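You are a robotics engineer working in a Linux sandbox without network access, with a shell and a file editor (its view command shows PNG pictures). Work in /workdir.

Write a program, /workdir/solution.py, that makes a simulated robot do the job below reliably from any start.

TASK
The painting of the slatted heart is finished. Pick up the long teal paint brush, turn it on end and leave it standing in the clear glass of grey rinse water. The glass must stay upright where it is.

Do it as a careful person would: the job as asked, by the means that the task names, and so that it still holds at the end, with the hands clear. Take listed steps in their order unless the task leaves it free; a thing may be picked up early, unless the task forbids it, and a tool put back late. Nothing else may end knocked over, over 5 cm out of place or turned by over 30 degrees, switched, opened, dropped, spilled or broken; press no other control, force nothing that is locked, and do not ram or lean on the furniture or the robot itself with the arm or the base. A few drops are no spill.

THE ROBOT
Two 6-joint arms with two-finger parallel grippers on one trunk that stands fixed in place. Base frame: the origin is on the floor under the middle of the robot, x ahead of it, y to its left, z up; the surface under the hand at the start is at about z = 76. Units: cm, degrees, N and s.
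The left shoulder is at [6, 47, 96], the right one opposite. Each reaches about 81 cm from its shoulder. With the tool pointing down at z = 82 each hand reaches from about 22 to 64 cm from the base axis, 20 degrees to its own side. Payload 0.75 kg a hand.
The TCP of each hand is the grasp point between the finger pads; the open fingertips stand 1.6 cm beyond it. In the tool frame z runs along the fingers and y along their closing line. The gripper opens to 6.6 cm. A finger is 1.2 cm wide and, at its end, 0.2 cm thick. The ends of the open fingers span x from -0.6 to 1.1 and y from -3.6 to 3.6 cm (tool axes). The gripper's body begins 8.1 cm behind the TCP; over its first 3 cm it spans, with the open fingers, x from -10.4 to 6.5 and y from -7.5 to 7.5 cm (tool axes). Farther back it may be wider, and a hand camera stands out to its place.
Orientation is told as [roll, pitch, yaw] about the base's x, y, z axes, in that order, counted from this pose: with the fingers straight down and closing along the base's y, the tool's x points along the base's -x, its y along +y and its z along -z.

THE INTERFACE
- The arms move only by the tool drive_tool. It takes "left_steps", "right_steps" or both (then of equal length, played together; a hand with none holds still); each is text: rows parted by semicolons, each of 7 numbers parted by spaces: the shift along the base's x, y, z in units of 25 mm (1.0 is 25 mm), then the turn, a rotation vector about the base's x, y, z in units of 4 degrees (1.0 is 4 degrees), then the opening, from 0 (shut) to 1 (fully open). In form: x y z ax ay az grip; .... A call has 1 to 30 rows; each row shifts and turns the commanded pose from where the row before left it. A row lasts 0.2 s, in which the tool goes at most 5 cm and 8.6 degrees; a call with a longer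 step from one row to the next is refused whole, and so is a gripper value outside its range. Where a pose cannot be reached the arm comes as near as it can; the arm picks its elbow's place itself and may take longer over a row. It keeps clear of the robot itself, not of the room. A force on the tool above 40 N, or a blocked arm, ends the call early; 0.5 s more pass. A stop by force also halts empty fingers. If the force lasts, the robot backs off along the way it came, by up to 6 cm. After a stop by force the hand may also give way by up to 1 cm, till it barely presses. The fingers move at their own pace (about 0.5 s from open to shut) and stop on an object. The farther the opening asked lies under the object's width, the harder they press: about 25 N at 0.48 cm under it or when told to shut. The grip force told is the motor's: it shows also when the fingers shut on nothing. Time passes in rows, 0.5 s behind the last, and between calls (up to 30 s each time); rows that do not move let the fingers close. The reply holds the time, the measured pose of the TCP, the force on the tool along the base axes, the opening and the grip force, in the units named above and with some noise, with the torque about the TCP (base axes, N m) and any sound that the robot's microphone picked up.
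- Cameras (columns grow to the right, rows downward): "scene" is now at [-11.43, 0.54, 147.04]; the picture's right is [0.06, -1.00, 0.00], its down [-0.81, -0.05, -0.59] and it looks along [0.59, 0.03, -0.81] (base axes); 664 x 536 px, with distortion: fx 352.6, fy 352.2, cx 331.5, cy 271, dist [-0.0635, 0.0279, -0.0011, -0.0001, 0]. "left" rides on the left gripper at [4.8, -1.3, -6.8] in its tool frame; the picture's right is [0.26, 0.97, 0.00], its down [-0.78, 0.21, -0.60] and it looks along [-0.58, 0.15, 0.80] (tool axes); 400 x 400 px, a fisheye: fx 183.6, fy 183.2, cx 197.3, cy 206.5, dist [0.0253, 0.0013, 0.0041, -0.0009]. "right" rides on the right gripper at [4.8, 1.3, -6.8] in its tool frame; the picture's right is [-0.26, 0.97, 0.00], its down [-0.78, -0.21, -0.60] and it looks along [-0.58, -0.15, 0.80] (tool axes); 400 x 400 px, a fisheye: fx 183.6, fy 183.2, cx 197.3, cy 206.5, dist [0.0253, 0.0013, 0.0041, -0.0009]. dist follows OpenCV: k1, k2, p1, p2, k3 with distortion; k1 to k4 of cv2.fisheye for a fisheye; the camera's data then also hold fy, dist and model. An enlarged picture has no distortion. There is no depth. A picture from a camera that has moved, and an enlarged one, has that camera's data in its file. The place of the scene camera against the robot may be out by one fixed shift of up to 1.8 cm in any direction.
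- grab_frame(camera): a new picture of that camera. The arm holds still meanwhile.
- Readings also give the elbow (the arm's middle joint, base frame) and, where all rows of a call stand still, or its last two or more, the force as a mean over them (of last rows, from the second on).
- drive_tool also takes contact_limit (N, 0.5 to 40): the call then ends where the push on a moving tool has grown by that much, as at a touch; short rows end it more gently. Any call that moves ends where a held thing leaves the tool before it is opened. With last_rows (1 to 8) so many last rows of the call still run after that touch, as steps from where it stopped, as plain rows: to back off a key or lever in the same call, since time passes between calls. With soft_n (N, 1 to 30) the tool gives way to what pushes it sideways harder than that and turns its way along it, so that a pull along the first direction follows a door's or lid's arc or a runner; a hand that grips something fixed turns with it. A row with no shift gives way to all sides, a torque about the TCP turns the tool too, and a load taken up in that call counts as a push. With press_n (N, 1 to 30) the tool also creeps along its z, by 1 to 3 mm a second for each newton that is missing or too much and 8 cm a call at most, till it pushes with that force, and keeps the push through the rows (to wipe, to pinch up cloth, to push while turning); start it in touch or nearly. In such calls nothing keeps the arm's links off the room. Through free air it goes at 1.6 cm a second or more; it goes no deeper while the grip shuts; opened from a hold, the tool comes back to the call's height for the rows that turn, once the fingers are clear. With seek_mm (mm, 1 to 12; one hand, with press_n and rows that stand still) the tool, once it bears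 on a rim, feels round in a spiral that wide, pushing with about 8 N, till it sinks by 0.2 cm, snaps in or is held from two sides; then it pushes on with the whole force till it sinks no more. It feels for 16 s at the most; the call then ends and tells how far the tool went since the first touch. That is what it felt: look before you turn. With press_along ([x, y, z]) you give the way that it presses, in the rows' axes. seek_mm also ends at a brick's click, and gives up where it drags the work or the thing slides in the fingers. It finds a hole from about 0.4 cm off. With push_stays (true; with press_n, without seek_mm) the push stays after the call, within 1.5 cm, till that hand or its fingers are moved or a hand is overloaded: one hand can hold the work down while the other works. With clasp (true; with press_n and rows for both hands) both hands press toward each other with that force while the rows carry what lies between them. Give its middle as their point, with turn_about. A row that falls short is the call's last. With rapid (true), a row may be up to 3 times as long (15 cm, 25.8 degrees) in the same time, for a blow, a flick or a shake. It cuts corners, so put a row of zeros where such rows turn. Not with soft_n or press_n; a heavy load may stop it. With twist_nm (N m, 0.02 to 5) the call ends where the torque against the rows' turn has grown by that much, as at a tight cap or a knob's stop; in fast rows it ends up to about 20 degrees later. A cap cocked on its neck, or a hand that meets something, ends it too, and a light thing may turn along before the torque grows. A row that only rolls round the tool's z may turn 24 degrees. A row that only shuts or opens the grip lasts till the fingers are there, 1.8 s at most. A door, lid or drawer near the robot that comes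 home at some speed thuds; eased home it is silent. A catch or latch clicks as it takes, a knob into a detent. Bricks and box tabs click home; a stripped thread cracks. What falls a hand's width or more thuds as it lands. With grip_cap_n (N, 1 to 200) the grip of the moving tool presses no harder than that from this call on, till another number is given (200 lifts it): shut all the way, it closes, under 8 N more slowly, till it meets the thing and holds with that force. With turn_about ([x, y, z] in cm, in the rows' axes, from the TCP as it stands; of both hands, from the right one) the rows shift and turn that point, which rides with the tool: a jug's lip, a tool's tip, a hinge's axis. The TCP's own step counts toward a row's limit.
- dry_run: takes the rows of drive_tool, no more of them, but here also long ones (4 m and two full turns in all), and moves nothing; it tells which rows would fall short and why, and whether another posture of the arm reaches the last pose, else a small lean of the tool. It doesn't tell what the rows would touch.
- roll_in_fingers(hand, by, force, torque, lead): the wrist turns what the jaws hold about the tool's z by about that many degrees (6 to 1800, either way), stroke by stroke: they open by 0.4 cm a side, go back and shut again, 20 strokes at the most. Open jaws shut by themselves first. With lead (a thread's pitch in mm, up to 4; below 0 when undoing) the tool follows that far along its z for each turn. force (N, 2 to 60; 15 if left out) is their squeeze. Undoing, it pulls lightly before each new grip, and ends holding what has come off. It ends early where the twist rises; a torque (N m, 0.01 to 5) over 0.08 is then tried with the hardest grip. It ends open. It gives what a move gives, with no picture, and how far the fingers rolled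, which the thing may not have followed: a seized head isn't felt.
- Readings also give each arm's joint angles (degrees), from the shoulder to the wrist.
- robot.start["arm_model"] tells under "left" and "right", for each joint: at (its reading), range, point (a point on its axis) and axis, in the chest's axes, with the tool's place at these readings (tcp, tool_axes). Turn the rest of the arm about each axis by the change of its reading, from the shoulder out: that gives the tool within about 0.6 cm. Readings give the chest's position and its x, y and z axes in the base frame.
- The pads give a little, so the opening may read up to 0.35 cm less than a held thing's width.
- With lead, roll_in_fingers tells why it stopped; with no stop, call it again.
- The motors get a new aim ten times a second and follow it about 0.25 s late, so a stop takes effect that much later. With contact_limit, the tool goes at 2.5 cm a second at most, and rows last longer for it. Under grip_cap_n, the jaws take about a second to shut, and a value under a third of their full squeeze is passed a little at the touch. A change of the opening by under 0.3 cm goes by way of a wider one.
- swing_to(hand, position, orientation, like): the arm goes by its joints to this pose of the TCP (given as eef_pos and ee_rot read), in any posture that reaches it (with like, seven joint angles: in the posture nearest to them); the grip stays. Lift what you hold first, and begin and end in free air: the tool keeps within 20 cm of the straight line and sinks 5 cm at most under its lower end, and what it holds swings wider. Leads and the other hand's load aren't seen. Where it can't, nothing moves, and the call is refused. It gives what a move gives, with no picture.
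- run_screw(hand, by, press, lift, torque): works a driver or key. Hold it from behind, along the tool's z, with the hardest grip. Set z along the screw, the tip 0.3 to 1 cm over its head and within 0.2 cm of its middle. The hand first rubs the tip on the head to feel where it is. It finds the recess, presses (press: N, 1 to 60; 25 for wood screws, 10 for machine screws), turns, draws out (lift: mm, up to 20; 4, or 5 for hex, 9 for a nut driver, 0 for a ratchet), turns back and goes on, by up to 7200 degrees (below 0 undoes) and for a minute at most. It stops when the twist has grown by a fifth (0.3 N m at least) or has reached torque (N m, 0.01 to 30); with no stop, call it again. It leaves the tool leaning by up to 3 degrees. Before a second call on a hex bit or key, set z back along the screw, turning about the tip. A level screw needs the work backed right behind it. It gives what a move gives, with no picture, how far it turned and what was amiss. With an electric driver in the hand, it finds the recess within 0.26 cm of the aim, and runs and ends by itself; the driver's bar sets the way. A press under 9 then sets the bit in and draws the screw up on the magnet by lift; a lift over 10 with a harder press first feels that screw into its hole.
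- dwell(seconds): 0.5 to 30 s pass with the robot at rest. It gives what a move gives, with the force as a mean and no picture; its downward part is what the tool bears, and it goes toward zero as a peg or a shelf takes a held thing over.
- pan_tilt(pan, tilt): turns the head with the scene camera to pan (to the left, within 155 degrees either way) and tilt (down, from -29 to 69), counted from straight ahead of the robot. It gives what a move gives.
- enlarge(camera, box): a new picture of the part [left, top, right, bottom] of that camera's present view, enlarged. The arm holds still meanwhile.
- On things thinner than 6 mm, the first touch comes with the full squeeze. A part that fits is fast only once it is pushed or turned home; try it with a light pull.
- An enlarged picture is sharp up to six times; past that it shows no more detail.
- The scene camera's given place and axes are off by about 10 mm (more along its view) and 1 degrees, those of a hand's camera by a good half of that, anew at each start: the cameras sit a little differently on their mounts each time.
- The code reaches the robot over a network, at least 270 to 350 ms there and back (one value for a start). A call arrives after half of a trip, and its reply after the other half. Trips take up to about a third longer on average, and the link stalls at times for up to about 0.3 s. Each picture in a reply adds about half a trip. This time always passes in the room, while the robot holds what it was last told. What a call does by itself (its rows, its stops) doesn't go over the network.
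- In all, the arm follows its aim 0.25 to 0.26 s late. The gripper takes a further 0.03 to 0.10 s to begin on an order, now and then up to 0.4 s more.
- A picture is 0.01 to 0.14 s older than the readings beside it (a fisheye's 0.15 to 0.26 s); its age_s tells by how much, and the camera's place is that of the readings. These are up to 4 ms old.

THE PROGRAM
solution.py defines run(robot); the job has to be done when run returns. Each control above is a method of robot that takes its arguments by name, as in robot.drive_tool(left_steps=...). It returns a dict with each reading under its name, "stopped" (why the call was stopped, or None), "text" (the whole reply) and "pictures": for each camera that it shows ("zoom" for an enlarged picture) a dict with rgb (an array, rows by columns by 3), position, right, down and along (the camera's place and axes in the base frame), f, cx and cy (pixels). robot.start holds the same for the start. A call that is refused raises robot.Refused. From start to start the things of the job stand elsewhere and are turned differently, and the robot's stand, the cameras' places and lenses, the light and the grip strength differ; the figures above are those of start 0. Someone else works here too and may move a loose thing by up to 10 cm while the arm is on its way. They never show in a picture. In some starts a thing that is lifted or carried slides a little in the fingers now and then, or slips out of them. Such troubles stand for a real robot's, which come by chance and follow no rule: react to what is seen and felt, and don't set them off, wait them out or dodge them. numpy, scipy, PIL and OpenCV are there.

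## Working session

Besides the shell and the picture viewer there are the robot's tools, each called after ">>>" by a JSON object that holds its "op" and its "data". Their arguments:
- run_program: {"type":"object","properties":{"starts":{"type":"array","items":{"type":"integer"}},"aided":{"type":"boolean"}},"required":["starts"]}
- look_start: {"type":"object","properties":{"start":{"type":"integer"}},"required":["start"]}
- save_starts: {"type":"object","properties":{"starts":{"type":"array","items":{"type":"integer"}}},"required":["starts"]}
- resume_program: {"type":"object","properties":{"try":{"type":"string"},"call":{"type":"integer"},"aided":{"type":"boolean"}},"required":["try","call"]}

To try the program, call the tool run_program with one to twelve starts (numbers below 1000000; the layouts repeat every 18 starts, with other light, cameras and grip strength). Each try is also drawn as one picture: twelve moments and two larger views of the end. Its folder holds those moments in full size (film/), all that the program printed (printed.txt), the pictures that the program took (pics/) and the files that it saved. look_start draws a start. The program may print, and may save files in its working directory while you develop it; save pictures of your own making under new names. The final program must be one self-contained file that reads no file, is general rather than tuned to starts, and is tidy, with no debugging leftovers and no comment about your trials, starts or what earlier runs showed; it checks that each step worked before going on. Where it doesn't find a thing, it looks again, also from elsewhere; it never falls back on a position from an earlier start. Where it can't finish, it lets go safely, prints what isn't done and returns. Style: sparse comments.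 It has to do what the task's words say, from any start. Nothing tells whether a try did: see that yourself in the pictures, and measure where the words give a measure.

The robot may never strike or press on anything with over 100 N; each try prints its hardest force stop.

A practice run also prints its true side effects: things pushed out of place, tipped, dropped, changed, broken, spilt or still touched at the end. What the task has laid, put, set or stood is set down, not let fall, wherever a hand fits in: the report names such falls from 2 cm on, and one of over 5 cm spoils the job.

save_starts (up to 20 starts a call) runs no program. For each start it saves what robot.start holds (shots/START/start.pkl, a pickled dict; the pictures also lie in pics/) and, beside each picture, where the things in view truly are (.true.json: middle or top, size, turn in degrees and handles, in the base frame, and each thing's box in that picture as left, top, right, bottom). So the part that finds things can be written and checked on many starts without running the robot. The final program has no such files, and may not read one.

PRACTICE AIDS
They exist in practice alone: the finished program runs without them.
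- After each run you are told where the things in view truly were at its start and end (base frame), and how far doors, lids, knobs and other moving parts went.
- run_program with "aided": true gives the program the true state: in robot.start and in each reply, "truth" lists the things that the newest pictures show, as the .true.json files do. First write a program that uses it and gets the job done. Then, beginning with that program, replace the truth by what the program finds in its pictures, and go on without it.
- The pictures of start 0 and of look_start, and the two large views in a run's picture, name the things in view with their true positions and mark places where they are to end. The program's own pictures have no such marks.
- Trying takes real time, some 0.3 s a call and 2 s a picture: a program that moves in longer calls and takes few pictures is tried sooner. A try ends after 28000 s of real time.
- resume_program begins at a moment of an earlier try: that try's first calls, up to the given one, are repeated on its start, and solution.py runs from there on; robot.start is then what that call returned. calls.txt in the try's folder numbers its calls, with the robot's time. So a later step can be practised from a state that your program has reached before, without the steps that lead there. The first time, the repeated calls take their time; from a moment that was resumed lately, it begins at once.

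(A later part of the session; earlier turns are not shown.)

```bash
cd /workdir && ls runs/022_start2; echo; cut -c1-230 runs/022_start2/log.txt | sed -n 4,50p; echo ======; cut -c1-250 runs/022_start10/log.txt | sed -n 5,24p
```

```text
calls.txt
film
film.png
log.txt
pics
printed.txt
solution.py

[2 7s]    mv right [ 33.26 -39.65 105.95] lag [ 0.26  0.35 -0.05] [0. 1. 0.] F [12.2, 3.3, 3.6] w 6.58 0.1 [15, -14, 105, 1, 89, 14] 
[4 8s] survey brush [ 44.69 -15.38  76.4 ] 4 20.9 glass [41.51 12.85 85.1 ] ([42.7, -15.9, 76.4], 4.0) [40.0, 12.7, 80.6]
[4 8s] plan ('right', Grip(pitch=0, roll=0, length=15.5), np.True_) 0.7
[4 8s] forced (Grip(pitch=0, roll=27, length=15.5), True)
[4 8s] travel right rise 0 rows 33 room [5.0, 5.0, 5.0, 5.0, 5.0, 5.0] [[33, -40, 106], [35, -37, 103], [37, -33, 100], [39, -30, 97], [41, -26, 94], [43, -23, 92]] [ 21.01  19.28  96.49  29.96  64.85 172.03]
[5 17s]    mv right [ 42.03 -24.9   93.09] lag [-0.31 -0.36  0.27] [-2.  1.  1.] F [-13.1, -5.0, -0.6] w 4.58 0.0 [21, 16, 97, 25, 69, 159] 
[6 18s]    mv right [ 42.89 -23.34  91.76] lag [-0.36 -0.32  0.25] [-2.  1.  1.] F [-12.5, -5.8, 0.6] w 4.58 0.0 [21, 19, 95, 28, 67, 174] 
[7 18s] hand look [ 41.61 -15.85  76.4 ] 6.4 score 21.0 True lateral -7.06 ([42.7, -15.9, 76.4], 4.0)
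[8 21s]    mv right [ 38.81 -19.71  83.99] lag [-0.04 -0.18  0.72] [-1.  1.  1.] F [3.0, 0.1, 5.7] w 4.0 0.1 [28, 20, 112, 38, 43, 174] 
[9 22s]    mv right [ 38.49 -19.7   83.45] lag [-0.04 -0.04  0.66] [-1.  1.  0.] F [1.4, -1.1, 5.1] w 4.0 0.0 [29, 21, 113, 39, 42, 174] 
[10 22s] hand look [ 42.2  -15.57  76.4 ] 6.6 score 18.0 True lateral -3.11 ([42.7, -15.9, 76.4], 4.0)
[11 24s]    mv right [ 38.48 -18.13  79.63] lag [-0.43 -0.41  0.38] [-1.  2.  1.] F [-9.3, -7.6, 6.0] w 3.3 0.1 [30, 28, 110, 42, 39, 171] 
[12 25s]    mv right [ 38.76 -17.71  79.67] lag [-0.55 -0.37  0.13] [-1.  2.  1.] F [-5.5, -4.4, 2.4] w 3.3 0.1 [31, 28, 110, 42, 38, 172] 
[13 26s]    mv right [ 38.87 -17.49  79.34] lag [-0.42 -0.42  0.31] [-1.  1.  0.] F [-9.0, -7.0, 7.0] w 3.3 0.0 [31, 28, 110, 42, 37, 171] 
[14 27s]    mv right [ 38.77 -17.27  79.03] lag [-0.51 -0.39  0.35] [-1.  1.  0.] F [-9.4, -6.7, 5.9] w 3.3 0.1 [32, 29, 110, 43, 37, 171] 
[15 29s]    mv right [ 38.79 -17.11  78.69] lag [-0.48 -0.42  0.36] [-1.  1.  0.] F [-8.8, -6.8, 6.7] w 3.3 0.1 [32, 30, 109, 43, 37, 171] 
[16 30s]    mv right [ 38.83 -16.86  78.32] lag [-0.44 -0.35  0.34] [-1.  1.  0.] F [-10.0, -8.3, 8.2] w 3.32 0.3 [32, 30, 109, 44, 36, 171] 
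[17 31s]    mv right [ 38.87 -16.77  78.32] lag [-0.39 -0.45  0.69] [-1.  1.  0.] F [-12.5, -13.6, 15.8] w 3.31 0.3 [32, 30, 109, 44, 36, 171] 
[18 32s]    mv right [ 38.92 -16.73  78.31] lag [-0.33 -0.6   1.03] [-1.  1.  0.] F [-18.2, -19.6, 22.9] w 3.34 0.9 [32, 30, 109, 44, 36, 171] 
[19 34s]    mv right [ 38.91 -16.74  78.3 ] lag [-0.36 -0.08  0.03] [-1.  1.  0.] F [-9.9, -3.9, 3.8] w 3.22 0.2 [32, 30, 109, 44, 36, 171] 
[20 34s] hand look [ 41.8  -15.65  76.4 ] 6.7 score 16.8 False lateral -0.18 ([42.7, -15.9, 76.4], 4.0)
[21 35s]    mv right [ 38.93 -16.94  78.21] lag [-0.34 -0.28 -0.06] [-2.  1.  0.] F [-6.5, -5.1, 1.8] w 1.57 0.1 [32, 30, 109, 43, 36, 172] 
[22 37s]    mv right [ 39.07 -16.82  77.9 ] lag [-0.2  -0.16  0.72] [-1.  1.  0.] F [-8.6, -8.9, 13.0] w 1.6 0.6 [32, 31, 109, 44, 36, 170] 
[23 38s]    mv right [ 39.07 -16.71  77.77] lag [-0.2  -0.05  0.59] [-1.  1.  0.] F [-5.9, -5.7, 9.3] w 0.66 20.7 [32, 31, 109, 45, 35, 169] 
[24 40s]    mv right [ 38.74 -17.13  80.77] lag [-0.53 -0.47 -1.41] [-2.  2.  0.] F [5.8, 5.1, -9.8] w 0.66 21.4 [32, 27, 109, 40, 40, 175] 
[25 41s]    mv right [ 38.76 -17.15  80.82] lag [ -0.51  -0.49 -24.78] [-2.  2.  0.] F [7.7, 5.3, -9.1] w 0.66 21.1 [32, 27, 109, 40, 40, 175] 
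[26 42s]    mv right [ 38.68 -17.24  81.59] lag [ -0.08  -0.09 -24.01] [0. 0. 0.] F [4.4, 4.7, -9.0] w 0.66 21.0 [31, 26, 109, 39, 41, 175] 
[27 43s]    mv right [ 38.68 -17.33  82.57] lag [  0.    -0.09 -23.03] [0. 0. 0.] F [11.4, 6.7, -6.5] w 0.66 21.1 [31, 24, 109, 39, 42, 176] 
[28 44s]    mv right [ 38.74 -17.41  83.34] lag [  0.06  -0.08 -22.26] [ 1. -0.  0.] F [5.1, 5.9, -9.5] w 0.65 20.8 [31, 24, 109, 39, 43, 176] 
[29 45s]    mv right [ 38.9  -17.46  84.25] lag [  0.16  -0.05 -21.35] [ 0. -1. -0.] F [10.0, 6.1, -8.2] w 0.65 20.5 [30, 22, 109, 39, 44, 176] 
[30 46s]    mv right [ 38.78 -17.57  85.09] lag [ -0.12  -0.11 -20.51] [0. 0. 1.] F [5.6, 5.1, -9.2] w 0.65 20.8 [30, 21, 109, 39, 45, 176] 
[31 47s]    mv right [ 38.72 -17.67  85.94] lag [ -0.06  -0.1  -19.66] [0. 0. 0.] F [10.6, 7.4, -6.6] w 0.65 21.1 [30, 20, 109, 39, 46, 176] 
[32 48s]    mv right [ 38.73 -17.88  86.69] lag [  0.01  -0.21 -18.91] [ 1. -0.  0.] F [3.0, 3.1, -9.7] w 0.64 21.1 [30, 19, 109, 39, 47, 175] 
[33 49s]    mv right [ 38.75 -17.96  87.53] lag [  0.02  -0.08 -18.07] [ 0. -0.  0.] F [5.0, 4.2, -7.5] w 0.64 21.1 [29, 18, 109, 39, 48, 176] 
[34 51s]    mv right [ 38.72 -18.04  88.27] lag [ -0.03  -0.08 -17.33] [1. 0. 0.] F [4.7, 3.5, -8.3] w 0.64 21.4 [29, 17, 108, 39, 49, 175] 
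[35 52s]    mv right [ 38.66 -18.14  89.19] lag [ -0.06  -0.1  -16.41] [ 0. -0.  0.] F [0.7, 2.2, -9.7] w 0.64 20.6 [29, 16, 108, 39, 50, 176] 
[36 53s]    mv right [ 38.7  -18.36  89.9 ] lag [  0.04  -0.22 -15.7 ] [ 0. -0.  0.] F [0.1, 1.4, -10.0] w 0.64 21.3 [28, 15, 108, 39, 51, 176] 
[37 54s]    mv right [ 38.76 -18.51  90.72] lag [  0.06  -0.15 -14.88] [ 1. -0.  0.] F [0.1, 1.4, -10.2] w 0.64 20.8 [28, 14, 108, 39, 53, 175] 
======
[4 8s] survey brush [ 49.32 -10.12  76.4 ] 101 16.2 glass [36.24  7.65 85.1 ] ([46.2, -10.1, 76.4], 101.0) [33.9, 7.8, 80.6]
[4 8s] plan ('right', Grip(pitch=0, roll=0, length=15.5), np.True_) 1.2
[4 8s] forced (Grip(pitch=36, roll=0, length=20.5), True)
[4 8s] travel right rise 0 rows 18 room [5.0, 5.0, 5.0, 5.0, 5.0, 5.0] [[33, -40, 106], [37, -38, 103], [41, -36, 100], [45, -34, 97], [49, -31, 94], [53, -29, 91]] [ 7.22 33.15 76.93 37.26 75.94 75.04]
[5 15s]    mv right [ 52.36 -29.39  91.63] lag [-0.61 -0.16  0.22] [-1.  0.  0.] F [-19.0, -2.4, -0.2] w 4.64 0.0 [8, 32, 78, 36, 76, 76] 
[6 15s] hand look [46.97 -3.95 76.4 ] 96.8 score 16.9 True lateral -2.28 ([46.2, -10.1, 76.4], 101.0)
[7 18s]    mv right [ 49.17 -17.47  83.84] lag [-0.03 -0.13  0.65] [-1. -1. -0.] F [4.5, 1.0, 5.8] w 3.99 0.0 [22, 37, 87, 44, 54, 79] 
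[8 19s]    mv right [ 48.91 -17.56  83.37] lag [ 0.29 -0.19  0.6 ] [-1. -1. -1.] F [2.0, 0.9, 3.4] w 3.99 0.1 [22, 37, 88, 44, 54, 79] 
[9 19s] hand look [46.99 -7.78 76.4 ] 95.3 score 19.1 True lateral -1.01 ([46.2, -10.1, 76.4], 101.0)
[10 20s]    mv right [ 48.78 -17.5   83.28] lag [ 0.16 -0.13  0.51] [-1. -1. -1.] F [0.7, 0.6, 3.7] w 3.99 0.1 [22, 37, 88, 44, 54, 79] 
[11 22s]    mv right [ 48.99 -22.13  87.82] lag [-0.31  0.   -1.34] [-1.  1. -0.] F [16.6, 6.1, -6.7] w 3.99 0.1 [17, 31, 88, 41, 63, 80] 
[12 25s]    mv right [ 49.45 -22.14 104.37] lag [ 0.15 -0.01 -1.63] [-1.  2. -0.] F [-3.8, -0.6, -9.1] w 3.99 0.0 [16, 24, 67, 36, 86, 99] 
[13 26s]    mv right [ 49.44 -22.17 104.69] lag [ 0.14 -0.04 -1.31] [-2.  2. -0.] F [-6.6, -1.3, -9.7] w 6.57 0.2 [16, 24, 67, 36, 86, 99] 
[13 26s] travel right rise 0 rows 19 room [5.0, 5.0, 5.0, 5.0, 5.0, 5.0] [[49, -22, 106], [46, -26, 106], [43, -29, 106], [40, -33, 106], [36, -36, 106], [33, -40, 106]] [ 14.53 -15.14 106.19   0.01  89.01  14.48]
[14 31s]    mv right [ 33.4  -39.63 106.23] lag [0.4  0.37 0.23] [ 1.  0. -0.] F [12.7, 4.5, 5.3] w 6.57 0.1 [14, -14, 105, 1, 89, 14] 
[15 31s] survey brush [48.24 -7.49 76.4 ] 101 15.9 glass [35.18 10.24 85.1 ] ([46.2, -10.1, 76.4], 101.0) [33.9, 7.8, 80.6]
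[15 31s] plan ('right', Grip(pitch=0, roll=0, length=15.5), np.True_) 1.3
[15 31s] forced (Grip(pitch=36, roll=0, length=20.5), True)
[15 31s] travel right rise 0 rows 18 room [5.0, 5.0, 5.0, 5.0, 5.0, 5.0] [[33, -40, 106], [37, -37, 103], [41, -35, 100], [44, -32, 97], [48, -29, 94], [52, -27, 91]] [10.43 32.05 78.86 37.84 73.54 76.87]
[16 37s]    mv right [ 51.49 -26.65  91.59] lag [-0.46 -0.05  0.18] [-1.  0. -0.] F [-19.0, -4.2, 0.9] w 4.58 0.1 [11, 31, 80, 37, 73, 78] 
```

```bash
cd /workdir && cut -c1-250 runs/022_start15/log.txt | sed -n 5,60p; echo ======; cut -c1-230 runs/022_start7/log.txt | sed -n 5,85p
```

```text
[4 9s] survey brush [ 38.1  -10.08  76.4 ] 99 20.3 glass [43.99 11.76 85.1 ] ([37.0, -10.8, 76.4], 99.0) [43.6, 11.1, 80.6]
[4 9s] plan ('right', Grip(pitch=0, roll=0, length=15.5), np.True_) 1.3
[4 9s] forced (Grip(pitch=-36, roll=0, length=13), False)
[4 9s] travel right rise 0 rows 22 room [5.0, 5.0, 5.0, 5.0, 5.0, 5.0] [[33, -40, 106], [33, -33, 103], [34, -26, 100], [34, -19, 97], [34, -12, 94], [34, -6, 91]] [ 63.73  60.36  25.96 -23.53 122.07 137.24]
[5 18s]    mv right [33.83 -5.9  91.66] lag [-0.07 -0.18  0.25] [-1. -0.  1.] F [-11.5, -26.8, -2.5] w 4.63 0.0 [64, 60, 26, -25, 123, 136] 
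[6 18s] hand look [ 36.78 -11.03  76.4 ] 97.4 score 18.4 True lateral 2.24 ([37.0, -10.8, 76.4], 99.0)
[7 20s]    mv right [36.1  -7.02 83.59] lag [-0.23 -0.17  0.43] [-2. -0.  1.] F [-9.1, -15.1, 3.6] w 4.01 0.0 [61, 63, 35, -22, 111, 141] 
[8 20s] hand look [ 37.  -11.1  76.4] 97.2 score 18.7 True lateral 0.38 ([37.0, -10.8, 76.4], 99.0)
[9 22s]    mv right [ 36.53 -10.14  77.91] lag [-0.53 -0.63 -1.47] [-3.  1.  1.] F [14.3, 25.9, -7.5] w 3.32 0.0 [59, 62, 50, -22, 99, 144] 
[10 24s]    mv right [36.74 -9.81 79.43] lag [-0.61 -0.76 -1.85] [-3.  1.  1.] F [3.7, 6.4, -7.5] w 3.32 0.0 [59, 60, 51, -21, 99, 144] 
[11 25s]    mv right [ 36.83 -10.18  78.87] lag [-0.6  -0.57 -1.54] [-3.  1.  1.] F [15.5, 25.2, -6.9] w 3.32 0.0 [59, 59, 53, -21, 97, 144] 
[12 27s]    mv right [ 36.91 -10.41  78.55] lag [-0.55 -0.58 -1.51] [-3.  1.  1.] F [14.0, 25.1, -7.7] w 3.32 0.0 [58, 59, 54, -21, 96, 144] 
[13 28s]    mv right [ 36.96 -10.65  78.19] lag [-0.53 -0.6  -1.52] [-3.  1.  1.] F [13.4, 24.1, -8.9] w 3.32 0.0 [58, 59, 54, -21, 96, 144] 
[14 30s]    mv right [ 36.97 -10.95  77.85] lag [-0.55 -0.67 -1.51] [-3.  1.  1.] F [14.2, 24.0, -7.9] w 3.32 0.1 [58, 59, 56, -22, 95, 145] 
[15 31s]    mv right [ 36.98 -11.02  77.78] lag [-0.57 -0.52 -1.23] [-3.  1.  1.] F [13.9, 24.0, -6.2] w 3.31 0.6 [58, 58, 56, -22, 94, 145] 
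[16 33s]    mv right [ 36.99 -11.04  77.78] lag [-0.59 -0.32 -0.88] [-2.  1.  1.] F [12.2, 24.2, -3.5] w 3.31 0.7 [58, 58, 57, -22, 93, 145] 
[17 34s]    mv right [ 37.13 -10.93  78.53] lag [-0.37 -0.8  -1.06] [-3.  0.  0.] F [-6.0, -10.4, -3.8] w 3.32 0.0 [58, 58, 56, -22, 95, 145] 
[18 34s] hand look [ 37.19 -10.99  76.4 ] 97.1 score 16.2 True lateral 0.05 ([37.0, -10.8, 76.4], 99.0)
[19 36s]    mv right [ 37.14 -10.89  78.58] lag [-0.36 -0.76 -1.01] [-3.  0.  0.] F [1.2, 1.6, -3.6] w 1.61 0.0 [58, 58, 56, -22, 95, 145] 
[20 38s]    mv right [ 37.15 -10.86  78.64] lag [-0.35 -0.73 -0.95] [-3.  0.  0.] F [1.5, 1.5, -3.2] w 0.0 17.9 [58, 58, 56, -22, 95, 145] 
[21 39s]    mv right [ 37.16 -10.84  78.66] lag [-0.34 -0.71 -0.93] [-2.  0.  0.] F [0.9, 1.9, -3.0] w 2.58 0.1 [58, 58, 56, -22, 95, 145] 
[22 41s]    mv right [36.89 -6.16 86.39] lag [-0.01 -0.32  0.08] [-1. -0.  0.] F [-15.2, -28.0, 1.4] w 2.58 0.1 [61, 64, 28, -22, 114, 140] 
[23 43s]    mv right [35.52 -8.46 97.33] lag [ 1.5   2.46 -8.67] [-3.  0.  0.] F [16.1, 29.7, 2.4] w 2.58 0.1 [61, 54, 27, -25, 126, 134] 
[24 44s]    mv right [35.5  -8.48 97.34] lag [-0.02 -0.02  0.01] [-0.  0. -0.] F [15.5, 28.2, 2.1] w 2.58 0.1 [61, 54, 27, -25, 126, 134] 
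[25 46s]    mv right [35.38 -8.77 98.23] lag [ 1.48  2.58 -7.77] [-0. -0.  0.] F [16.1, 31.5, 5.0] w 2.58 0.1 [61, 52, 29, -26, 126, 134] 
[26 47s]    mv right [35.38 -8.78 98.25] lag [ 0.   -0.01  0.02] [0. 0. 0.] F [14.4, 24.4, 1.8] w 2.58 0.1 [61, 52, 29, -26, 126, 134] 
[27 48s]    mv right [35.17 -9.06 99.14] lag [ 1.22  2.27 -6.86] [0. 0. 0.] F [16.3, 31.9, 5.0] w 2.58 0.0 [61, 51, 30, -26, 126, 133] 
[28 49s]    mv right [35.15 -9.08 99.16] lag [-0.02 -0.02  0.02] [-0.  0. -0.] F [14.6, 26.3, 2.9] w 2.58 0.1 [61, 50, 30, -26, 126, 133] 
[29 50s]    mv right [35.03 -9.33 99.92] lag [ 1.09  1.93 -6.08] [ 0. -0.  0.] F [17.0, 30.4, 4.0] w 2.58 0.0 [61, 49, 31, -26, 126, 133] 
[30 51s]    mv right [35.02 -9.35 99.93] lag [-0.01 -0.02  0.01] [0. 0. 0.] F [16.0, 29.0, 4.8] w 2.58 0.1 [61, 49, 31, -26, 126, 133] 
[31 52s]    mv right [ 34.94  -9.62 100.63] lag [ 0.94  1.56 -5.37] [ 0. -0.  0.] F [17.4, 31.5, 6.5] w 2.58 0.1 [61, 47, 33, -26, 125, 133] 
[32 54s]    mv right [ 34.92  -9.65 100.67] lag [ 0.92  1.53 -5.33] [ 0. -0.  0.] F [4.2, 7.1, -3.5] w 6.6 0.1 [61, 47, 33, -26, 126, 133] 
[33 55s]    mv right [ 34.91  -9.65 100.72] lag [ 0.91  1.53 -5.28] [ 0. -0.  0.] F [3.8, 7.0, -2.3] w 6.6 0.0 [61, 47, 33, -26, 126, 133] 
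[33 55s] travel right rise 0 rows 21 room [5.0, 5.0, 5.0, 5.0, 5.0, 5.0] [[35, -10, 101], [35, -16, 102], [34, -22, 103], [34, -28, 104], [34, -34, 105], [33, -40, 106]] [ 14.52 -15.15 106.15   0.01  89.04  14.47]
[34 56s]    mv right [ 34.91  -9.65 100.76] lag [ 1.91 30.35 -5.24] [-24. -29. -80.] F [4.1, 7.7, -2.5] w 6.6 0.1 [61, 47, 33, -26, 126, 133] 
[35 57s]    mv right [ 34.84  -9.73 100.88] lag [ 0.74  1.37 -5.12] [-0.  0.  0.] F [8.2, 16.1, -0.7] w 6.6 0.1 [61, 47, 33, -26, 126, 133] 
[35 57s] travel right rise 0 rows 21 room [5.0, 5.0, 5.0, 5.0, 5.0, 5.0] [[35, -10, 101], [35, -16, 102], [34, -22, 103], [34, -28, 104], [34, -34, 105], [33, -40, 106]] [ 14.52 -15.15 106.15   0.01  89.04  14.47]
[36 59s]    mv right [ 34.86  -9.75 101.04] lag [ 1.86 30.25 -4.96] [-24. -29. -80.] F [16.2, 28.5, 5.1] w 6.6 0.1 [61, 47, 33, -26, 126, 133] 
[36 59s] travel right rise 0 rows 21 room [5.0, 5.0, 5.0, 5.0, 5.0, 5.0] [[35, -10, 101], [35, -16, 102], [34, -22, 103], [34, -28, 104], [34, -34, 105], [33, -40, 106]] [ 14.52 -15.15 106.15   0.01  89.04  14.47]
[37 64s]    mv right [ 33.17 -40.01 107.51] lag [ 0.17 -0.01  1.51] [ 1.  3. -1.] F [12.8, 3.4, 7.3] w 6.6 0.0 [13, -13, 101, 2, 95, 14] 
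[38 64s] survey brush [ 37.12 -11.07  76.4 ] 98 20.3 glass [42.81 10.73 85.1 ] ([37.2, -10.7, 76.4], 98.0) [43.6, 11.1, 80.6]
[38 64s] plan ('right', Grip(pitch=0, roll=0, length=15.5), np.True_) 1.3
[38 64s] forced (Grip(pitch=-36, roll=0, length=13), False)
[38 64s] travel right rise 0 rows 22 room [5.0, 5.0, 5.0, 5.0, 5.0, 5.0] [[33, -40, 106], [33, -33, 103], [34, -26, 100], [34, -19, 97], [34, -12, 94], [34, -6, 91]] [ 63.98  60.36  25.96 -23.14 122.37 138.07]
[39 72s]    mv right [33.4  -6.09 93.07] lag [-0.17 -0.46  1.66] [ 1. -1.  0.] F [-13.8, -28.3, -3.7] w 4.62 0.0 [64, 55, 32, -23, 120, 139] 
[40 72s] hand look [ 36.87 -10.94  76.4 ] 96.9 score 18.6 True lateral 2.83 ([37.2, -10.7, 76.4], 98.0)
[41 75s]    mv right [36.25 -6.81 83.7 ] lag [-0.23 -0.22  1.95] [ 2. -1.  0.] F [1.7, 2.8, 4.4] w 4.01 0.1 [61, 63, 36, -22, 110, 142] 
[42 75s] hand look [ 37.21 -11.04  76.4 ] 96.7 score 18.8 True lateral 0.44 ([37.2, -10.7, 76.4], 98.0)
[43 77s]    mv right [ 36.62 -10.18  77.75] lag [-0.65 -0.77 -0.11] [-0. -0.  0.] F [16.0, 26.8, -8.1] w 3.28 0.0 [59, 63, 49, -22, 100, 144] 
[44 78s]    mv right [37.01 -9.8  79.36] lag [-0.68 -0.95 -0.56] [-1.  0.  0.] F [-1.2, -2.1, -8.3] w 3.28 0.0 [59, 61, 49, -21, 100, 144] 
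[45 80s]    mv right [ 37.15 -10.11  78.98] lag [-0.6  -0.68 -0.14] [-0.  0.  0.] F [15.3, 26.1, -7.0] w 3.28 0.0 [58, 60, 51, -21, 98, 144] 
[46 82s]    mv right [ 37.19 -10.46  78.57] lag [-0.59 -0.78 -0.2 ] [-0.  0.  0.] F [15.0, 25.2, -7.5] w 3.28 0.1 [58, 60, 52, -21, 97, 144] 
[47 83s]    mv right [ 37.19 -10.7   78.2 ] lag [-0.62 -0.77 -0.22] [-0.  0.  0.] F [13.6, 24.7, -7.3] w 3.28 0.1 [58, 60, 53, -21, 96, 144] 
[48 84s]    mv right [ 37.15 -10.98  77.89] lag [-0.68 -0.8  -0.18] [-0.  0.  0.] F [14.5, 24.6, -8.2] w 3.28 0.0 [58, 59, 55, -21, 95, 145] 
[49 86s]    mv right [ 37.17 -11.09  77.78] lag [-0.69 -0.66  0.06] [0. 0. 0.] F [13.6, 24.4, -6.0] w 3.29 0.5 [58, 59, 55, -21, 95, 145] 
[50 87s]    mv right [ 37.18 -11.12  77.79] lag [-0.71 -0.43  0.42] [ 1. -0.  0.] F [11.8, 23.2, -3.8] w 3.39 0.6 [58, 58, 56, -21, 94, 145] 
======
[4 9s] survey brush [ 35.04 -15.83  76.4 ] -105 20.5 glass [46.72 12.1  85.1 ] ([32.0, -14.9, 76.4], -106.0) [43.9, 12.9, 80.6]
[4 9s] plan ('right', Grip(pitch=0, roll=0, length=15.5), np.True_) 0.8
[4 9s] forced (Grip(pitch=0, roll=-20, length=10), False)
[4 9s] travel right rise 0 rows 17 room [5.0, 5.0, 5.0, 5.0, 5.0, 5.0] [[33, -40, 106], [34, -36, 103], [36, -32, 100], [37, -28, 97], [39, -23, 94], [40, -19, 92]] [ 32.78  28.46  79.4   14.78  85.95 -44.68]
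[5 15s]    mv right [ 39.47 -19.61  91.87] lag [-0.37 -0.42  0.29] [-0.  2. -1.] F [-12.4, -8.3, -0.2] w 4.61 0.1 [32, 28, 80, 15, 87, -44] 
[6 15s] hand look [ 31.8  -17.03  76.4 ] -105.7 score 21.0 True lateral 7.62 ([32.0, -14.9, 76.4], -106.0)
[7 18s]    mv right [ 33.81 -19.68  82.75] lag [-0.35 -0.48 -0.53] [-0.  2. -0.] F [11.5, 7.7, -4.3] w 4.0 0.1 [36, 28, 100, 17, 67, -47] 
[8 19s]    mv right [ 33.78 -19.57  83.26] lag [-0.36 -0.43 -0.84] [-1.  3. -0.] F [12.8, 8.8, -6.0] w 4.0 0.0 [37, 27, 100, 17, 67, -46] 
[9 19s] hand look [ 31.68 -16.56  76.4 ] -104.6 score 21.0 True lateral 2.36 ([32.0, -14.9, 76.4], -106.0)
[10 21s]    mv right [ 32.82 -18.59  81.52] lag [ 0.01 -0.25  0.7 ] [ 0.  1. -0.] F [2.1, 0.2, 5.5] w 3.31 0.0 [39, 28, 102, 18, 62, -47] 
[11 22s]    mv right [ 32.35 -18.76  79.96] lag [-0.08 -0.24  0.69] [ 1.  1. -0.] F [-0.2, -0.2, 4.6] w 3.31 0.2 [39, 30, 103, 18, 61, -48] 
[12 23s]    mv right [ 32.1  -18.68  78.98] lag [-0.03 -0.24  0.63] [ 0.  1. -1.] F [2.8, 1.4, 6.3] w 3.31 0.0 [39, 31, 103, 19, 59, -48] 
[13 24s]    mv right [ 32.   -18.68  78.62] lag [-0.01 -0.27  0.62] [ 0.  1. -1.] F [2.3, 0.6, 4.8] w 3.31 0.1 [39, 31, 103, 19, 59, -48] 
[14 26s]    mv right [ 31.86 -18.65  78.27] lag [-0.03 -0.27  0.62] [ 0.  1. -1.] F [3.2, 1.1, 6.3] w 3.31 0.1 [39, 32, 104, 19, 58, -48] 
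[15 27s]    mv right [ 31.74 -18.57  77.97] lag [-0.04 -0.22  0.67] [ 0.  1. -1.] F [1.9, -0.5, 6.7] w 3.31 0.2 [40, 32, 104, 19, 58, -48] 
[16 28s]    mv right [ 31.78 -18.58  77.94] lag [ 0.12 -0.26  0.99] [ 0.  1. -1.] F [8.0, 2.4, 15.4] w 3.24 0.0 [40, 32, 104, 19, 58, -48] 
[17 30s]    mv right [ 31.79 -18.57  77.93] lag [ 0.25 -0.28  1.33] [ 0.  1. -1.] F [7.3, -1.3, 21.5] w 3.19 0.1 [40, 32, 104, 19, 57, -48] 
[18 31s]    mv right [ 31.66 -18.6   78.01] lag [-0.2  -0.23  0.45] [ 0.  1. -1.] F [-6.1, -5.4, 2.7] w 3.28 0.1 [40, 32, 104, 19, 58, -48] 
[19 31s] hand look [ 31.68 -16.28  76.4 ] -104.2 score 20.7 True lateral 0.12 ([32.0, -14.9, 76.4], -106.0)
[20 33s]    mv right [ 31.65 -18.6   77.99] lag [-0.21 -0.23  0.43] [ 0.  1. -1.] F [0.6, 0.5, 3.5] w 1.59 0.1 [40, 32, 104, 19, 58, -48] 
[21 34s]    mv right [ 31.75 -18.62  77.64] lag [-0.11 -0.25  1.03] [ 1.  1. -0.] F [0.9, -2.7, 15.4] w 1.56 0.1 [40, 32, 104, 19, 57, -48] 
[22 35s]    mv right [ 31.78 -18.6   77.59] lag [-0.08 -0.23  0.98] [ 1.  1. -0.] F [-6.3, -7.4, 13.4] w 0.89 33.5 [39, 32, 104, 19, 57, -49] 
[23 38s]    mv right [ 31.11 -19.    80.62] lag [-0.75 -0.63 -0.99] [-1.  3. -0.] F [0.5, -0.8, -9.3] w 0.89 33.2 [40, 29, 103, 18, 63, -46] 
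[24 40s]    mv right [ 31.66 -18.44  98.94] lag [-0.2  -0.07 -1.16] [-1.  3. -0.] F [1.1, 0.8, -7.6] w 0.89 32.5 [40, 14, 87, 16, 92, -37] 
[24 40s] travel right rise 0 rows 21 room [5.0, 5.0, 5.0, 5.0, 5.0, 5.0] [[32, -18, 100], [36, -17, 98], [40, -15, 96], [44, -13, 95], [47, -12, 93], [51, -10, 91]] [  39.33   42.79   53.85   -0.04   71.87 -134.09]
[25 46s]    mv right [ 50.84 -10.26  90.85] lag [-0.44 -0.32 -0.08] [-2.  2. -0.] F [-17.3, -14.0, -1.4] w 0.89 32.9 [39, 44, 52, 0, 75, -134] 
[26 48s]    mv right [ 50.81 -10.28  90.96] lag [-0.24 -0.07 -0.15] [-1.  1. -0.] F [-14.8, -12.5, -0.9] w 0.89 33.3 [39, 60, 19, 0, 102, -140] 
[27 52s]    mv right [45.33 -6.62 78.57] lag [-0.37 -0.62 -1.08] [-2.  2.  0.] F [14.4, 13.5, -1.4] w 0.89 33.2 [46, 58, 48, 0, 77, -134] 
[28 53s]    mv right [45.31 -6.56 78.38] lag [-0.39 -0.56 -0.92] [-2.  2.  0.] F [10.9, 11.4, 0.2] w 0.89 33.3 [46, 58, 48, 0, 76, -134] 
[29 54s]    mv right [45.35 -6.51 78.36] lag [-0.35 -0.51 -0.59] [-2.  2.  0.] F [6.9, 6.4, 0.6] w 0.89 33.1 [46, 58, 48, 0, 76, -134] 
[30 56s]    mv right [45.4  -6.43 78.26] lag [-0.3  -0.43 -0.34] [-2.  1.  0.] F [7.4, 7.6, 1.1] w 0.89 32.7 [46, 58, 49, 0, 76, -134] 
[31 57s]    mv right [45.45 -6.37 78.2 ] lag [-0.25 -0.37 -0.05] [-1.  1.  0.] F [4.2, 3.7, 3.7] w 0.89 33.2 [46, 58, 49, 0, 75, -134] 
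[32 58s]    mv right [45.48 -6.33 78.16] lag [-0.22 -0.33  0.26] [-1.  1.  0.] F [0.9, 0.3, 4.8] w 0.89 32.5 [46, 58, 49, 0, 75, -134] 
[33 60s]    mv right [45.52 -6.26 77.97] lag [-0.18 -0.26  0.42] [-1.  1.  0.] F [3.3, 5.1, 5.2] w 0.89 32.9 [46, 58, 49, 0, 74, -134] 
[34 61s]    mv right [45.52 -6.24 77.81] lag [-0.18 -0.24  0.61] [-1.  1.  0.] F [0.4, 0.1, 9.7] w 0.89 32.9 [46, 58, 49, 0, 74, -134] 
[35 62s]    mv right [45.54 -6.22 77.81] lag [-0.16 -0.22  0.96] [-1.  1.  0.] F [-3.8, -4.4, 12.2] w 0.89 33.5 [46, 58, 49, 0, 74, -134] 
[36 63s]    mv right [45.59 -6.12 77.69] lag [-0.11 -0.12  1.19] [-1.  1.  0.] F [-0.1, -1.1, 13.0] w 0.91 32.9 [46, 58, 49, 0, 74, -134] 
[37 65s]    mv right [45.62 -6.04 77.66] lag [-0.08 -0.04  1.51] [-1.  1.  0.] F [-8.4, -10.5, 15.9] w 0.91 33.4 [46, 58, 49, 0, 74, -134] 
[38 66s]    mv right [45.75 -5.95 77.59] lag [0.05 0.05 1.79] [-0.  0.  0.] F [-0.3, -1.8, 15.9] w 0.91 33.1 [46, 58, 49, 0, 73, -134] 
[39 67s]    mv right [45.82 -5.87 77.49] lag [0.12 0.13 2.04] [-0.  0. -0.] F [-9.4, -9.1, 18.8] w 0.91 33.1 [46, 59, 49, 0, 73, -134] 
[40 68s]    mv right [45.85 -5.81 77.47] lag [0.15 0.19 2.37] [-0. -0. -0.] F [-3.4, -3.7, 21.7] w 0.91 33.0 [46, 59, 49, 0, 72, -134] 
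[41 70s]    mv right [45.9  -5.74 77.45] lag [0.2  0.26 2.7 ] [ 0. -0. -0.] F [-9.2, -10.0, 22.3] w 0.91 33.0 [46, 59, 49, 0, 72, -134] 
[42 71s]    mv right [45.97 -5.69 77.47] lag [0.27 0.31 3.07] [ 0. -0. -0.] F [-12.7, -14.2, 25.7] w 0.91 32.7 [46, 59, 49, 0, 72, -134] 
[43 72s]    mv right [46.04 -5.62 77.47] lag [0.34 0.38 3.42] [ 0. -1. -0.] F [-7.2, -7.3, 28.7] w 0.91 32.9 [46, 59, 49, 0, 72, -134] 
[44 76s]    mv right [44.25 -7.34 97.95] lag [-0.05  0.11 -2.15] [-3.  3. -0.] F [3.6, 4.7, -5.2] w 0.91 33.5 [46, 55, 16, 0, 113, -134] 
[44 76s] travel right rise 0 rows 7 room [5.0, 5.0, 5.0, 5.0, 5.0, 5.0] [[44, -7, 100], [46, -8, 98], [47, -8, 96], [49, -9, 95], [50, -9, 93], [51, -10, 91]] [  39.33   42.79   53.85   -0.04   71.87 -134.09]
[45 79s]    mv right [ 50.76 -10.11  88.65] lag [-0.52 -0.17 -2.28] [-3.  3.  0.] F [22.5, 18.8, -0.7] w 0.91 33.0 [40, 46, 51, 0, 76, -134] 
[46 81s]    mv right [ 50.81 -10.25  90.95] lag [-0.24 -0.04 -0.16] [-1.  1. -0.] F [-13.3, -10.0, -1.8] w 0.91 32.6 [39, 61, 18, 0, 103, -140] 
[47 85s]    mv right [45.2  -6.63 78.42] lag [-0.5  -0.63 -1.23] [-2.  2. -0.] F [15.1, 15.0, -1.6] w 0.91 32.8 [46, 58, 48, 0, 77, -134] 
[48 86s]    mv right [45.22 -6.58 78.4 ] lag [-0.48 -0.58 -0.9 ] [-2.  2. -0.] F [5.8, 5.3, -0.4] w 0.91 32.8 [46, 58, 48, 0, 76, -134] 
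[49 88s]    mv right [45.3  -6.5  78.26] lag [-0.4  -0.5  -0.69] [-2.  2.  0.] F [9.6, 8.7, 0.4] w 0.91 33.0 [46, 58, 49, 0, 76, -134] 
[50 89s]    mv right [45.33 -6.46 78.26] lag [-0.37 -0.46 -0.34] [-2.  1.  0.] F [-0.2, -1.4, 1.9] w 0.91 32.5 [46, 58, 49, 0, 76, -134] 
[51 90s]    mv right [45.41 -6.36 78.2 ] lag [-0.29 -0.36 -0.05] [-2.  1.  0.] F [-2.7, -4.0, 3.4] w 0.91 33.5 [46, 58, 49, 0, 75, -134] 
[52 92s]    mv right [45.44 -6.34 78.06] lag [-0.26 -0.34  0.16] [-1.  1.  0.] F [5.2, 4.3, 2.7] w 0.91 33.2 [46, 58, 49, 0, 75, -134] 
[53 93s]    mv right [45.46 -6.29 77.84] lag [-0.24 -0.29  0.29] [-1.  1.  0.] F [3.3, 2.8, 4.9] w 0.91 33.5 [46, 58, 49, 0, 74, -134] 
[54 94s]    mv right [45.46 -6.28 77.5 ] lag [-0.24 -0.28  0.3 ] [-1.  1.  0.] F [1.5, 1.1, 4.9] w 0.91 33.0 [46, 58, 49, 0, 74, -134] 
[55 96s]    mv right [45.48 -6.26 77.48] lag [-0.22 -0.26  0.63] [-1.  1.  0.] F [-1.8, -2.5, 9.9] w 0.91 32.8 [46, 58, 49, 0, 74, -134] 
[56 97s]    mv right [45.54 -6.21 77.47] lag [-0.16 -0.21  0.97] [-1.  1.  0.] F [-1.4, -3.3, 13.9] w 0.91 32.7 [46, 59, 49, 0, 74, -134] 
[57 98s]    mv right [45.54 -6.19 77.48] lag [-0.16 -0.19  0.01] [-1.  1.  0.] F [-3.3, -3.7, 3.1] w 0.91 33.1 [46, 59, 49, 0, 74, -134] 
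[58 99s]    mv right [45.49 -6.17 77.49] lag [-0.21 -0.17  0.02] [-1.  1.  0.] F [-3.7, -4.4, 2.4] w 2.57 0.0 [46, 59, 49, 0, 74, -134] 
[59 100s]    mv right [45.49 -6.17 77.49] lag [-0.21 -0.17  0.02] [-1.  1.  0.] F [-4.3, -3.9, 2.3] w 2.58 0.1 [46, 59, 49, 0, 74, -134] 
[60 102s]    mv right [45.02 -6.61 82.82] lag [-0.68 -0.61 -2.65] [-3.  3.  0.] F [-0.2, 1.8, -7.7] w 2.61 0.0 [46, 56, 44, 0, 84, -134] 
[61 106s]    mv right [ 42.35  -9.3  103.9 ] lag [ 0.12  0.29 -2.1 ] [-3.  3.  0.] F [1.6, 1.5, -6.4] w 2.61 0.0 [46, 50, 14, 0, 120, -134] 
[62 107s]    mv right [ 42.1   -9.63 106.03] lag [-0.13 -0.04  0.03] [-1.  1. -0.] F [-5.4, -5.9, -1.4] w 6.6 0.0 [46, 48, 14, 0, 120, -134] 
[62 107s] travel right rise 0 rows 35 room [5.0, 5.0, 5.0, 5.0, 5.0, 5.0] [[42, -10, 106], [41, -16, 106], [39, -22, 106], [37, -28, 106], [35, -34, 106], [33, -40, 106]] [ 14.57 -15.12 106.16   0.01  89.01  14.53]
[63 114s]    mv right [ 34.43 -35.89 105.89] lag [ 0.06  0.1  -0.15] [0. 2. 1.] F [12.3, 5.7, 6.1] w 6.6 0.0 [21, -7, 99, 1, 93, -6] 
[64 116s]    mv right [ 33.05 -39.86 105.99] lag [ 0.05  0.14 -0.01] [0. 1. 0.] F [11.6, 3.5, 5.4] w 6.6 0.0 [14, -14, 106, 1, 90, 14] 
[65 116s] survey brush [42.45 -7.31 76.4 ] -2 20.9 glass [43.92 11.61 85.1 ] ([41.9, -6.0, 76.4], -2.0) [43.9, 12.9, 80.6]
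[65 116s] plan ('right', Grip(pitch=0, roll=0, length=15.5), np.True_) 0.6
[65 116s] travel right rise 0 rows 35 room [5.0, 5.0, 5.0, 5.0, 5.0, 5.0] [[33, -40, 106], [34, -33, 103], [36, -27, 100], [37, -20, 97], [38, -14, 95], [39, -7, 92]] [  50.45   35.2    65.3    -0.04   79.48 -127.7 ]
[66 124s]    mv right [ 37.75 -12.81  94.15] lag [-0.33 -0.4   0.19] [-1.  2. -1.] F [-10.9, -13.0, -1.9] w 4.6 0.0 [47, 27, 74, 1, 84, -105] 
[67 126s]    mv right [38.65 -7.65 91.74] lag [-0.26 -0.45  0.09] [-2.  1. -1.] F [-12.2, -14.3, -1.5] w 4.6 0.1 [50, 36, 64, 0, 82, -127] 
[68 126s] hand look [44.1  -6.59 76.4 ] -0.2 score 20.1 True lateral -1.11 ([41.9, -6.0, 76.4], -2.0)
[69 129s]    mv right [40.48 -6.32 83.91] lag [-0.33 -0.19  0.35] [-2.  1. -0.] F [-2.4, -2.4, 4.1] w 4.0 0.1 [50, 43, 66, 0, 70, -131] 
[70 130s]    mv right [40.62 -6.45 83.56] lag [-0.26 -0.06  0.26] [-1.  1.  0.] F [-2.8, -2.2, 3.8] w 4.0 0.0 [50, 44, 66, 0, 70, -131] 
[71 130s] hand look [44.   -6.31 76.4 ] 0.1 score 18.3 True lateral -0.13 ([41.9, -6.0, 76.4], -2.0)
[72 132s]    mv right [40.55 -6.53 80.18] lag [-0.16 -0.28  0.39] [-1.  1. -0.] F [2.1, -0.4, 4.4] w 3.32 0.0 [49, 46, 67, 0, 66, -131] 
[73 134s]    mv right [40.66 -6.46 78.53] lag [-0.08 -0.24  0.41] [-1.  1. -0.] F [2.8, 1.8, 4.8] w 3.32 0.0 [50, 48, 68, 0, 64, -131] 
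[74 135s]    mv right [40.63 -6.44 78.17] lag [-0.11 -0.23  0.4 ] [-1.  1. -0.] F [0.7, 1.0, 6.1] w 3.32 0.0 [50, 49, 68, 0, 64, -131] 
[75 136s]    mv right [40.63 -6.45 77.82] lag [-0.12 -0.25  0.4 ] [-1.  1. -0.] F [1.5, 1.1, 5.5] w 3.32 0.0 [50, 49, 68, 0, 64, -131] 
[76 138s]    mv right [40.63 -6.45 77.5 ] lag [-0.13 -0.26  0.43] [-1.  1.  0.] F [1.7, 0.9, 7.1] w 3.32 0.2 [50, 49, 68, 0, 63, -131] 
```

```bash
cd /workdir && cut -c1-250 runs/022_start10/log.txt | sed -n 25,45p; sed -n 24,28p runs/022_start2/calls.txt | cut -c1-700; ls runs/022_start10/pics | head -20
```

```text
[17 37s] hand look [46.86 -4.87 76.4 ] 96.6 score 17.5 True lateral -2.04 ([46.2, -10.1, 76.4], 101.0)
[18 40s]    mv right [ 48.92 -18.65  83.97] lag [ 0.03 -0.29  0.74] [-1. -1. -0.] F [4.7, 1.3, 5.4] w 4.0 0.1 [21, 35, 89, 44, 54, 78] 
[19 41s]    mv right [ 48.4  -18.38  83.43] lag [ 0.01 -0.25  0.75] [-1. -1. -1.] F [4.6, 0.1, 5.1] w 4.0 0.1 [21, 36, 90, 45, 54, 78] 
[20 41s] hand look [47.18 -7.68 76.4 ] 95.0 score 18.9 True lateral -0.28 ([46.2, -10.1, 76.4], 101.0)
[21 42s]    mv right [ 48.   -18.51  79.85] lag [-0.12 -0.09  0.79] [-1. -1. -0.] F [4.7, 0.8, 5.9] w 3.29 0.0 [21, 39, 91, 48, 50, 74] 
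[22 44s]    mv right [ 47.67 -17.95  78.55] lag [-0.34 -0.5   0.78] [-1. -0. -0.] F [-16.3, -10.8, 12.5] w 3.39 3.1 [22, 41, 91, 49, 49, 74] 
[23 46s]    mv right [ 47.72 -17.93  78.54] lag [-0.26 -0.74  1.12] [-1. -0. -0.] F [-22.6, -16.2, 19.0] w 3.46 5.0 [22, 41, 91, 49, 49, 74] 
[24 47s]    mv right [ 47.8  -17.92  78.56] lag [-0.15 -0.99  1.49] [-1. -0. -0.] F [-5.9, -2.0, -0.5] w 3.82 0.0 [22, 41, 91, 49, 49, 74] stopped in row 3 (right hand): the force on the tool passed its limit at 40 N (the readings are from after the 
[25 49s]    mv right [ 47.84 -17.92  78.56] lag [0.04 0.   0.  ] [ 0. -0.  0.] F [-1.5, 1.1, -0.8] w 3.27 0.0 [22, 41, 91, 49, 49, 74] 
[26 51s]    mv right [ 48.37 -22.41  83.91] lag [ 0.06  0.16 -1.14] [-0.  1.  0.] F [17.0, 5.4, -8.0] w 3.27 0.0 [16, 34, 92, 44, 57, 76] 
[27 54s]    mv right [ 48.91 -22.43 104.36] lag [ 0.6   0.14 -1.64] [-0.  2. -0.] F [-1.9, -1.3, -9.7] w 3.27 0.1 [16, 21, 71, 36, 84, 99] 
[28 55s]    mv right [ 48.92 -22.44 104.49] lag [ 0.61  0.13 -1.51] [-0.  2. -0.] F [1.0, -0.9, -7.4] w 6.56 0.0 [16, 21, 71, 36, 84, 99] 
[28 55s] travel right rise 0 rows 19 room [5.0, 5.0, 5.0, 5.0, 5.0, 5.0] [[48, -23, 106], [45, -26, 106], [42, -30, 106], [39, -33, 106], [36, -37, 106], [33, -40, 106]] [ 14.53 -15.14 106.19   0.01  89.01  14.48]
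[29 60s]    mv right [ 33.79 -39.6  106.29] lag [0.79 0.4  0.29] [1. 2. 1.] F [13.4, 4.0, 5.4] w 6.56 0.0 [14, -12, 103, 1, 91, 13] 
[30 60s] survey brush [46.88 -6.27 76.4 ] 101 16.3 glass [33.82 11.44 85.1 ] ([46.2, -10.1, 76.4], 101.0) [33.9, 7.8, 80.6]
[30 60s] plan ('right', Grip(pitch=0, roll=0, length=15.5), np.True_) 1.3
[30 60s] forced (Grip(pitch=36, roll=0, length=20.5), True)
[30 60s] travel right rise 0 rows 18 room [5.0, 5.0, 5.0, 5.0, 5.0, 5.0] [[33, -40, 106], [37, -37, 103], [40, -34, 100], [44, -31, 97], [47, -28, 94], [51, -25, 91]] [12.17 29.89 82.62 38.41 71.22 77.26]
[31 67s]    mv right [ 50.57 -25.59  91.86] lag [ 0.02 -0.21  0.45] [ 0. -0.  0.] F [-17.5, -4.6, 0.2] w 4.65 0.0 [12, 30, 82, 38, 72, 77] 
[32 67s] hand look [46.95 -5.36 76.4 ] 96.3 score 17.9 True lateral -1.33 ([46.2, -10.1, 76.4], 101.0)
[33 69s]    mv right [ 48.76 -18.72  83.9 ] lag [ 0.35 -0.01  0.94] [ 0. -1.  1.] F [5.0, -0.4, 4.5] w 3.97 0.0 [21, 35, 89, 45, 54, 77] 
24 39.8 s drive_tool
25 40.9 s drive_tool
26 41.9 s drive_tool
27 43.0 s drive_tool
28 44.2 s drive_tool
000_left.json
000_left.png
000_right.json
000_right.png
000_scene.json
000_scene.png
005_scene.json
005_scene.png
008_right.json
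008_right.png
011_right.json
011_right.png
019_scene.json
019_scene.png
022_right.json
022_right.png
025_right.json
025_right.png
038_scene.json
038_scene.png
```

```bash
cd /workdir && cat > solution.py <<'E'
def run(robot):
    r = robot.drive_tool(right_steps="; ".join(["0 0 0.8 0 0 0 0"] * 6))
    print({k: v for k, v in r.items() if k not in ("pictures", "truth", "text")})
    print(r["text"])
    r = robot.drive_tool(right_steps="0 0 0 0 0 0 0")
    print(r["text"])
E
```

```text
(no output)
```

>>> {"op": "resume_program", "data": {"try": "022_start2", "call": 24, "aided": true}}

```text
start 2: the program ran to its end; ended at 41 s after 2 calls; force stops 0; side effects: teal brush is still touched; picture: runs/023_start2/film.png
truly, at the start (base frame, cm): teal flat brush middle [42.7, -15.9, 76.4], turned 4.0 degrees; rinse glass middle [40.0, 12.7, 80.6], turned 31.0 degrees
truly, at the end (base frame, cm): teal flat brush middle [42.3, -16.0, 79.5], turned 5.0 degrees; rinse glass middle [40.0, 12.7, 80.6], turned 31.0 degrees; slatted wooden heart middle [77.9, -16.8, 76.4], turned 154.0 degrees; paint-stained paper middle [78.7, -26.3, 76.0]; small wooden heart middle [62.9, 46.0, 76.3], turned -80.0 degrees
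angles': [14.1, -15.3, 0.0, 105.9, 0.8, 89.5, 14.2], 'left_elbow': [4.1, 47.7, 126.46], 'right_eef_pos': [38.69, -17.16, 80.84], 'right_ee_rot': [-26.8, -0.9, -173.3], 'right_ft_force': [6.0, 5.1, -9.3], 'right_torque': [-0.07, -0.44, -0.17], 'right_grip_width': 0.66, 'right_grip_force': 21.2, 'right_joint angles': [31.6, 27.0, 0.0, 108.5, 39.8, 40.5, 175.2], 'right_elbow': [21.97, -37.01, 120.21], 'right hand out of reach, approached as far as the arm can': 'row 1 (row 1: joint 6 at its end (1 is at the shoulder); short by 2.1 cm and 1.0 degrees)', "right joints allow a turn about the tool's z of": [0.0, -350.0], 'chest position': [-0.0, 0.01, 96.0], 'chest axes': [[1.0, 0.0, 0.0], [0.0, 1.0, 0.0], [0.0, 0.0, 1.0]], 'head pan, tilt': [5.0, 48.1]}
time: 40.1
left_eef_pos: [32.91, 39.98, 106.23]
left_ee_rot: [-0.7, 0.2, 0.1]
left_ft_force: [3.2, -1.1, 0.3]
left_torque: [0.05, 0.05, 0.03]
left_grip_width: 6.59
left_grip_force: 0.0
left_joint angles: [14.1, -15.3, 0.0, 105.9, 0.8, 89.5, 14.2]
left_elbow: [4.1, 47.7, 126.46]
right_eef_pos: [38.69, -17.16, 80.84]
right_ee_rot: [-26.8, -0.9, -173.3]
right_ft_force: [6.0, 5.1, -9.3]
right_torque: [-0.07, -0.44, -0.17]
right_grip_width: 0.66
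right_grip_force: 21.2
right_joint angles: [31.6, 27.0, 0.0, 108.5, 39.8, 40.5, 175.2]
right_elbow: [21.97, -37.01, 120.21]
right hand out of reach, approached as far as the arm can: row 1 (row 1: joint 6 at its end (1 is at the shoulder); short by 2.1 cm and 1.0 degrees)
right joints allow a turn about the tool's z of: [0.0, -350.0]
chest position: [-0.0, 0.01, 96.0]
chest axes: [[1.0, 0.0, 0.0], [0.0, 1.0, 0.0], [0.0, 0.0, 1.0]]
head pan, tilt: [5.0, 48.1]
time: 41.1
left_eef_pos: [32.91, 39.98, 106.23]
left_ee_rot: [-0.7, 0.2, 0.1]
left_ft_force: [2.4, -1.4, -0.7]
left_mean force: [3.16, -0.94, -0.03]
left_torque: [0.02, 0.04, 0.03]
left_grip_width: 6.59
left_grip_force: 0.0
left_joint angles: [14.1, -15.3, 0.0, 105.9, 0.8, 89.5, 14.2]
left_elbow: [4.1, 47.7, 126.46]
right_eef_pos: [38.7, -17.15, 80.83]
right_ee_rot: [-26.9, -0.9, -173.3]
right_ft_force: [5.5, 4.3, -8.3]
right_mean force: [5.49, 4.94, -8.71]
right_torque: [-0.1, -0.36, -0.15]
right_grip_width: 0.66
right_grip_force: 21.4
right_joint angles: [31.6, 26.9, 0.0, 108.5, 39.8, 40.5, 175.2]
right_elbow: [21.97, -37.01, 120.21]
right joints allow a turn about the tool's z of: [0.0, -350.0]
chest position: [-0.0, 0.01, 96.0]
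chest axes: [[1.0, 0.0, 0.0], [0.0, 1.0, 0.0], [0.0, 0.0, 1.0]]
head pan, tilt: [5.0, 48.1]
```

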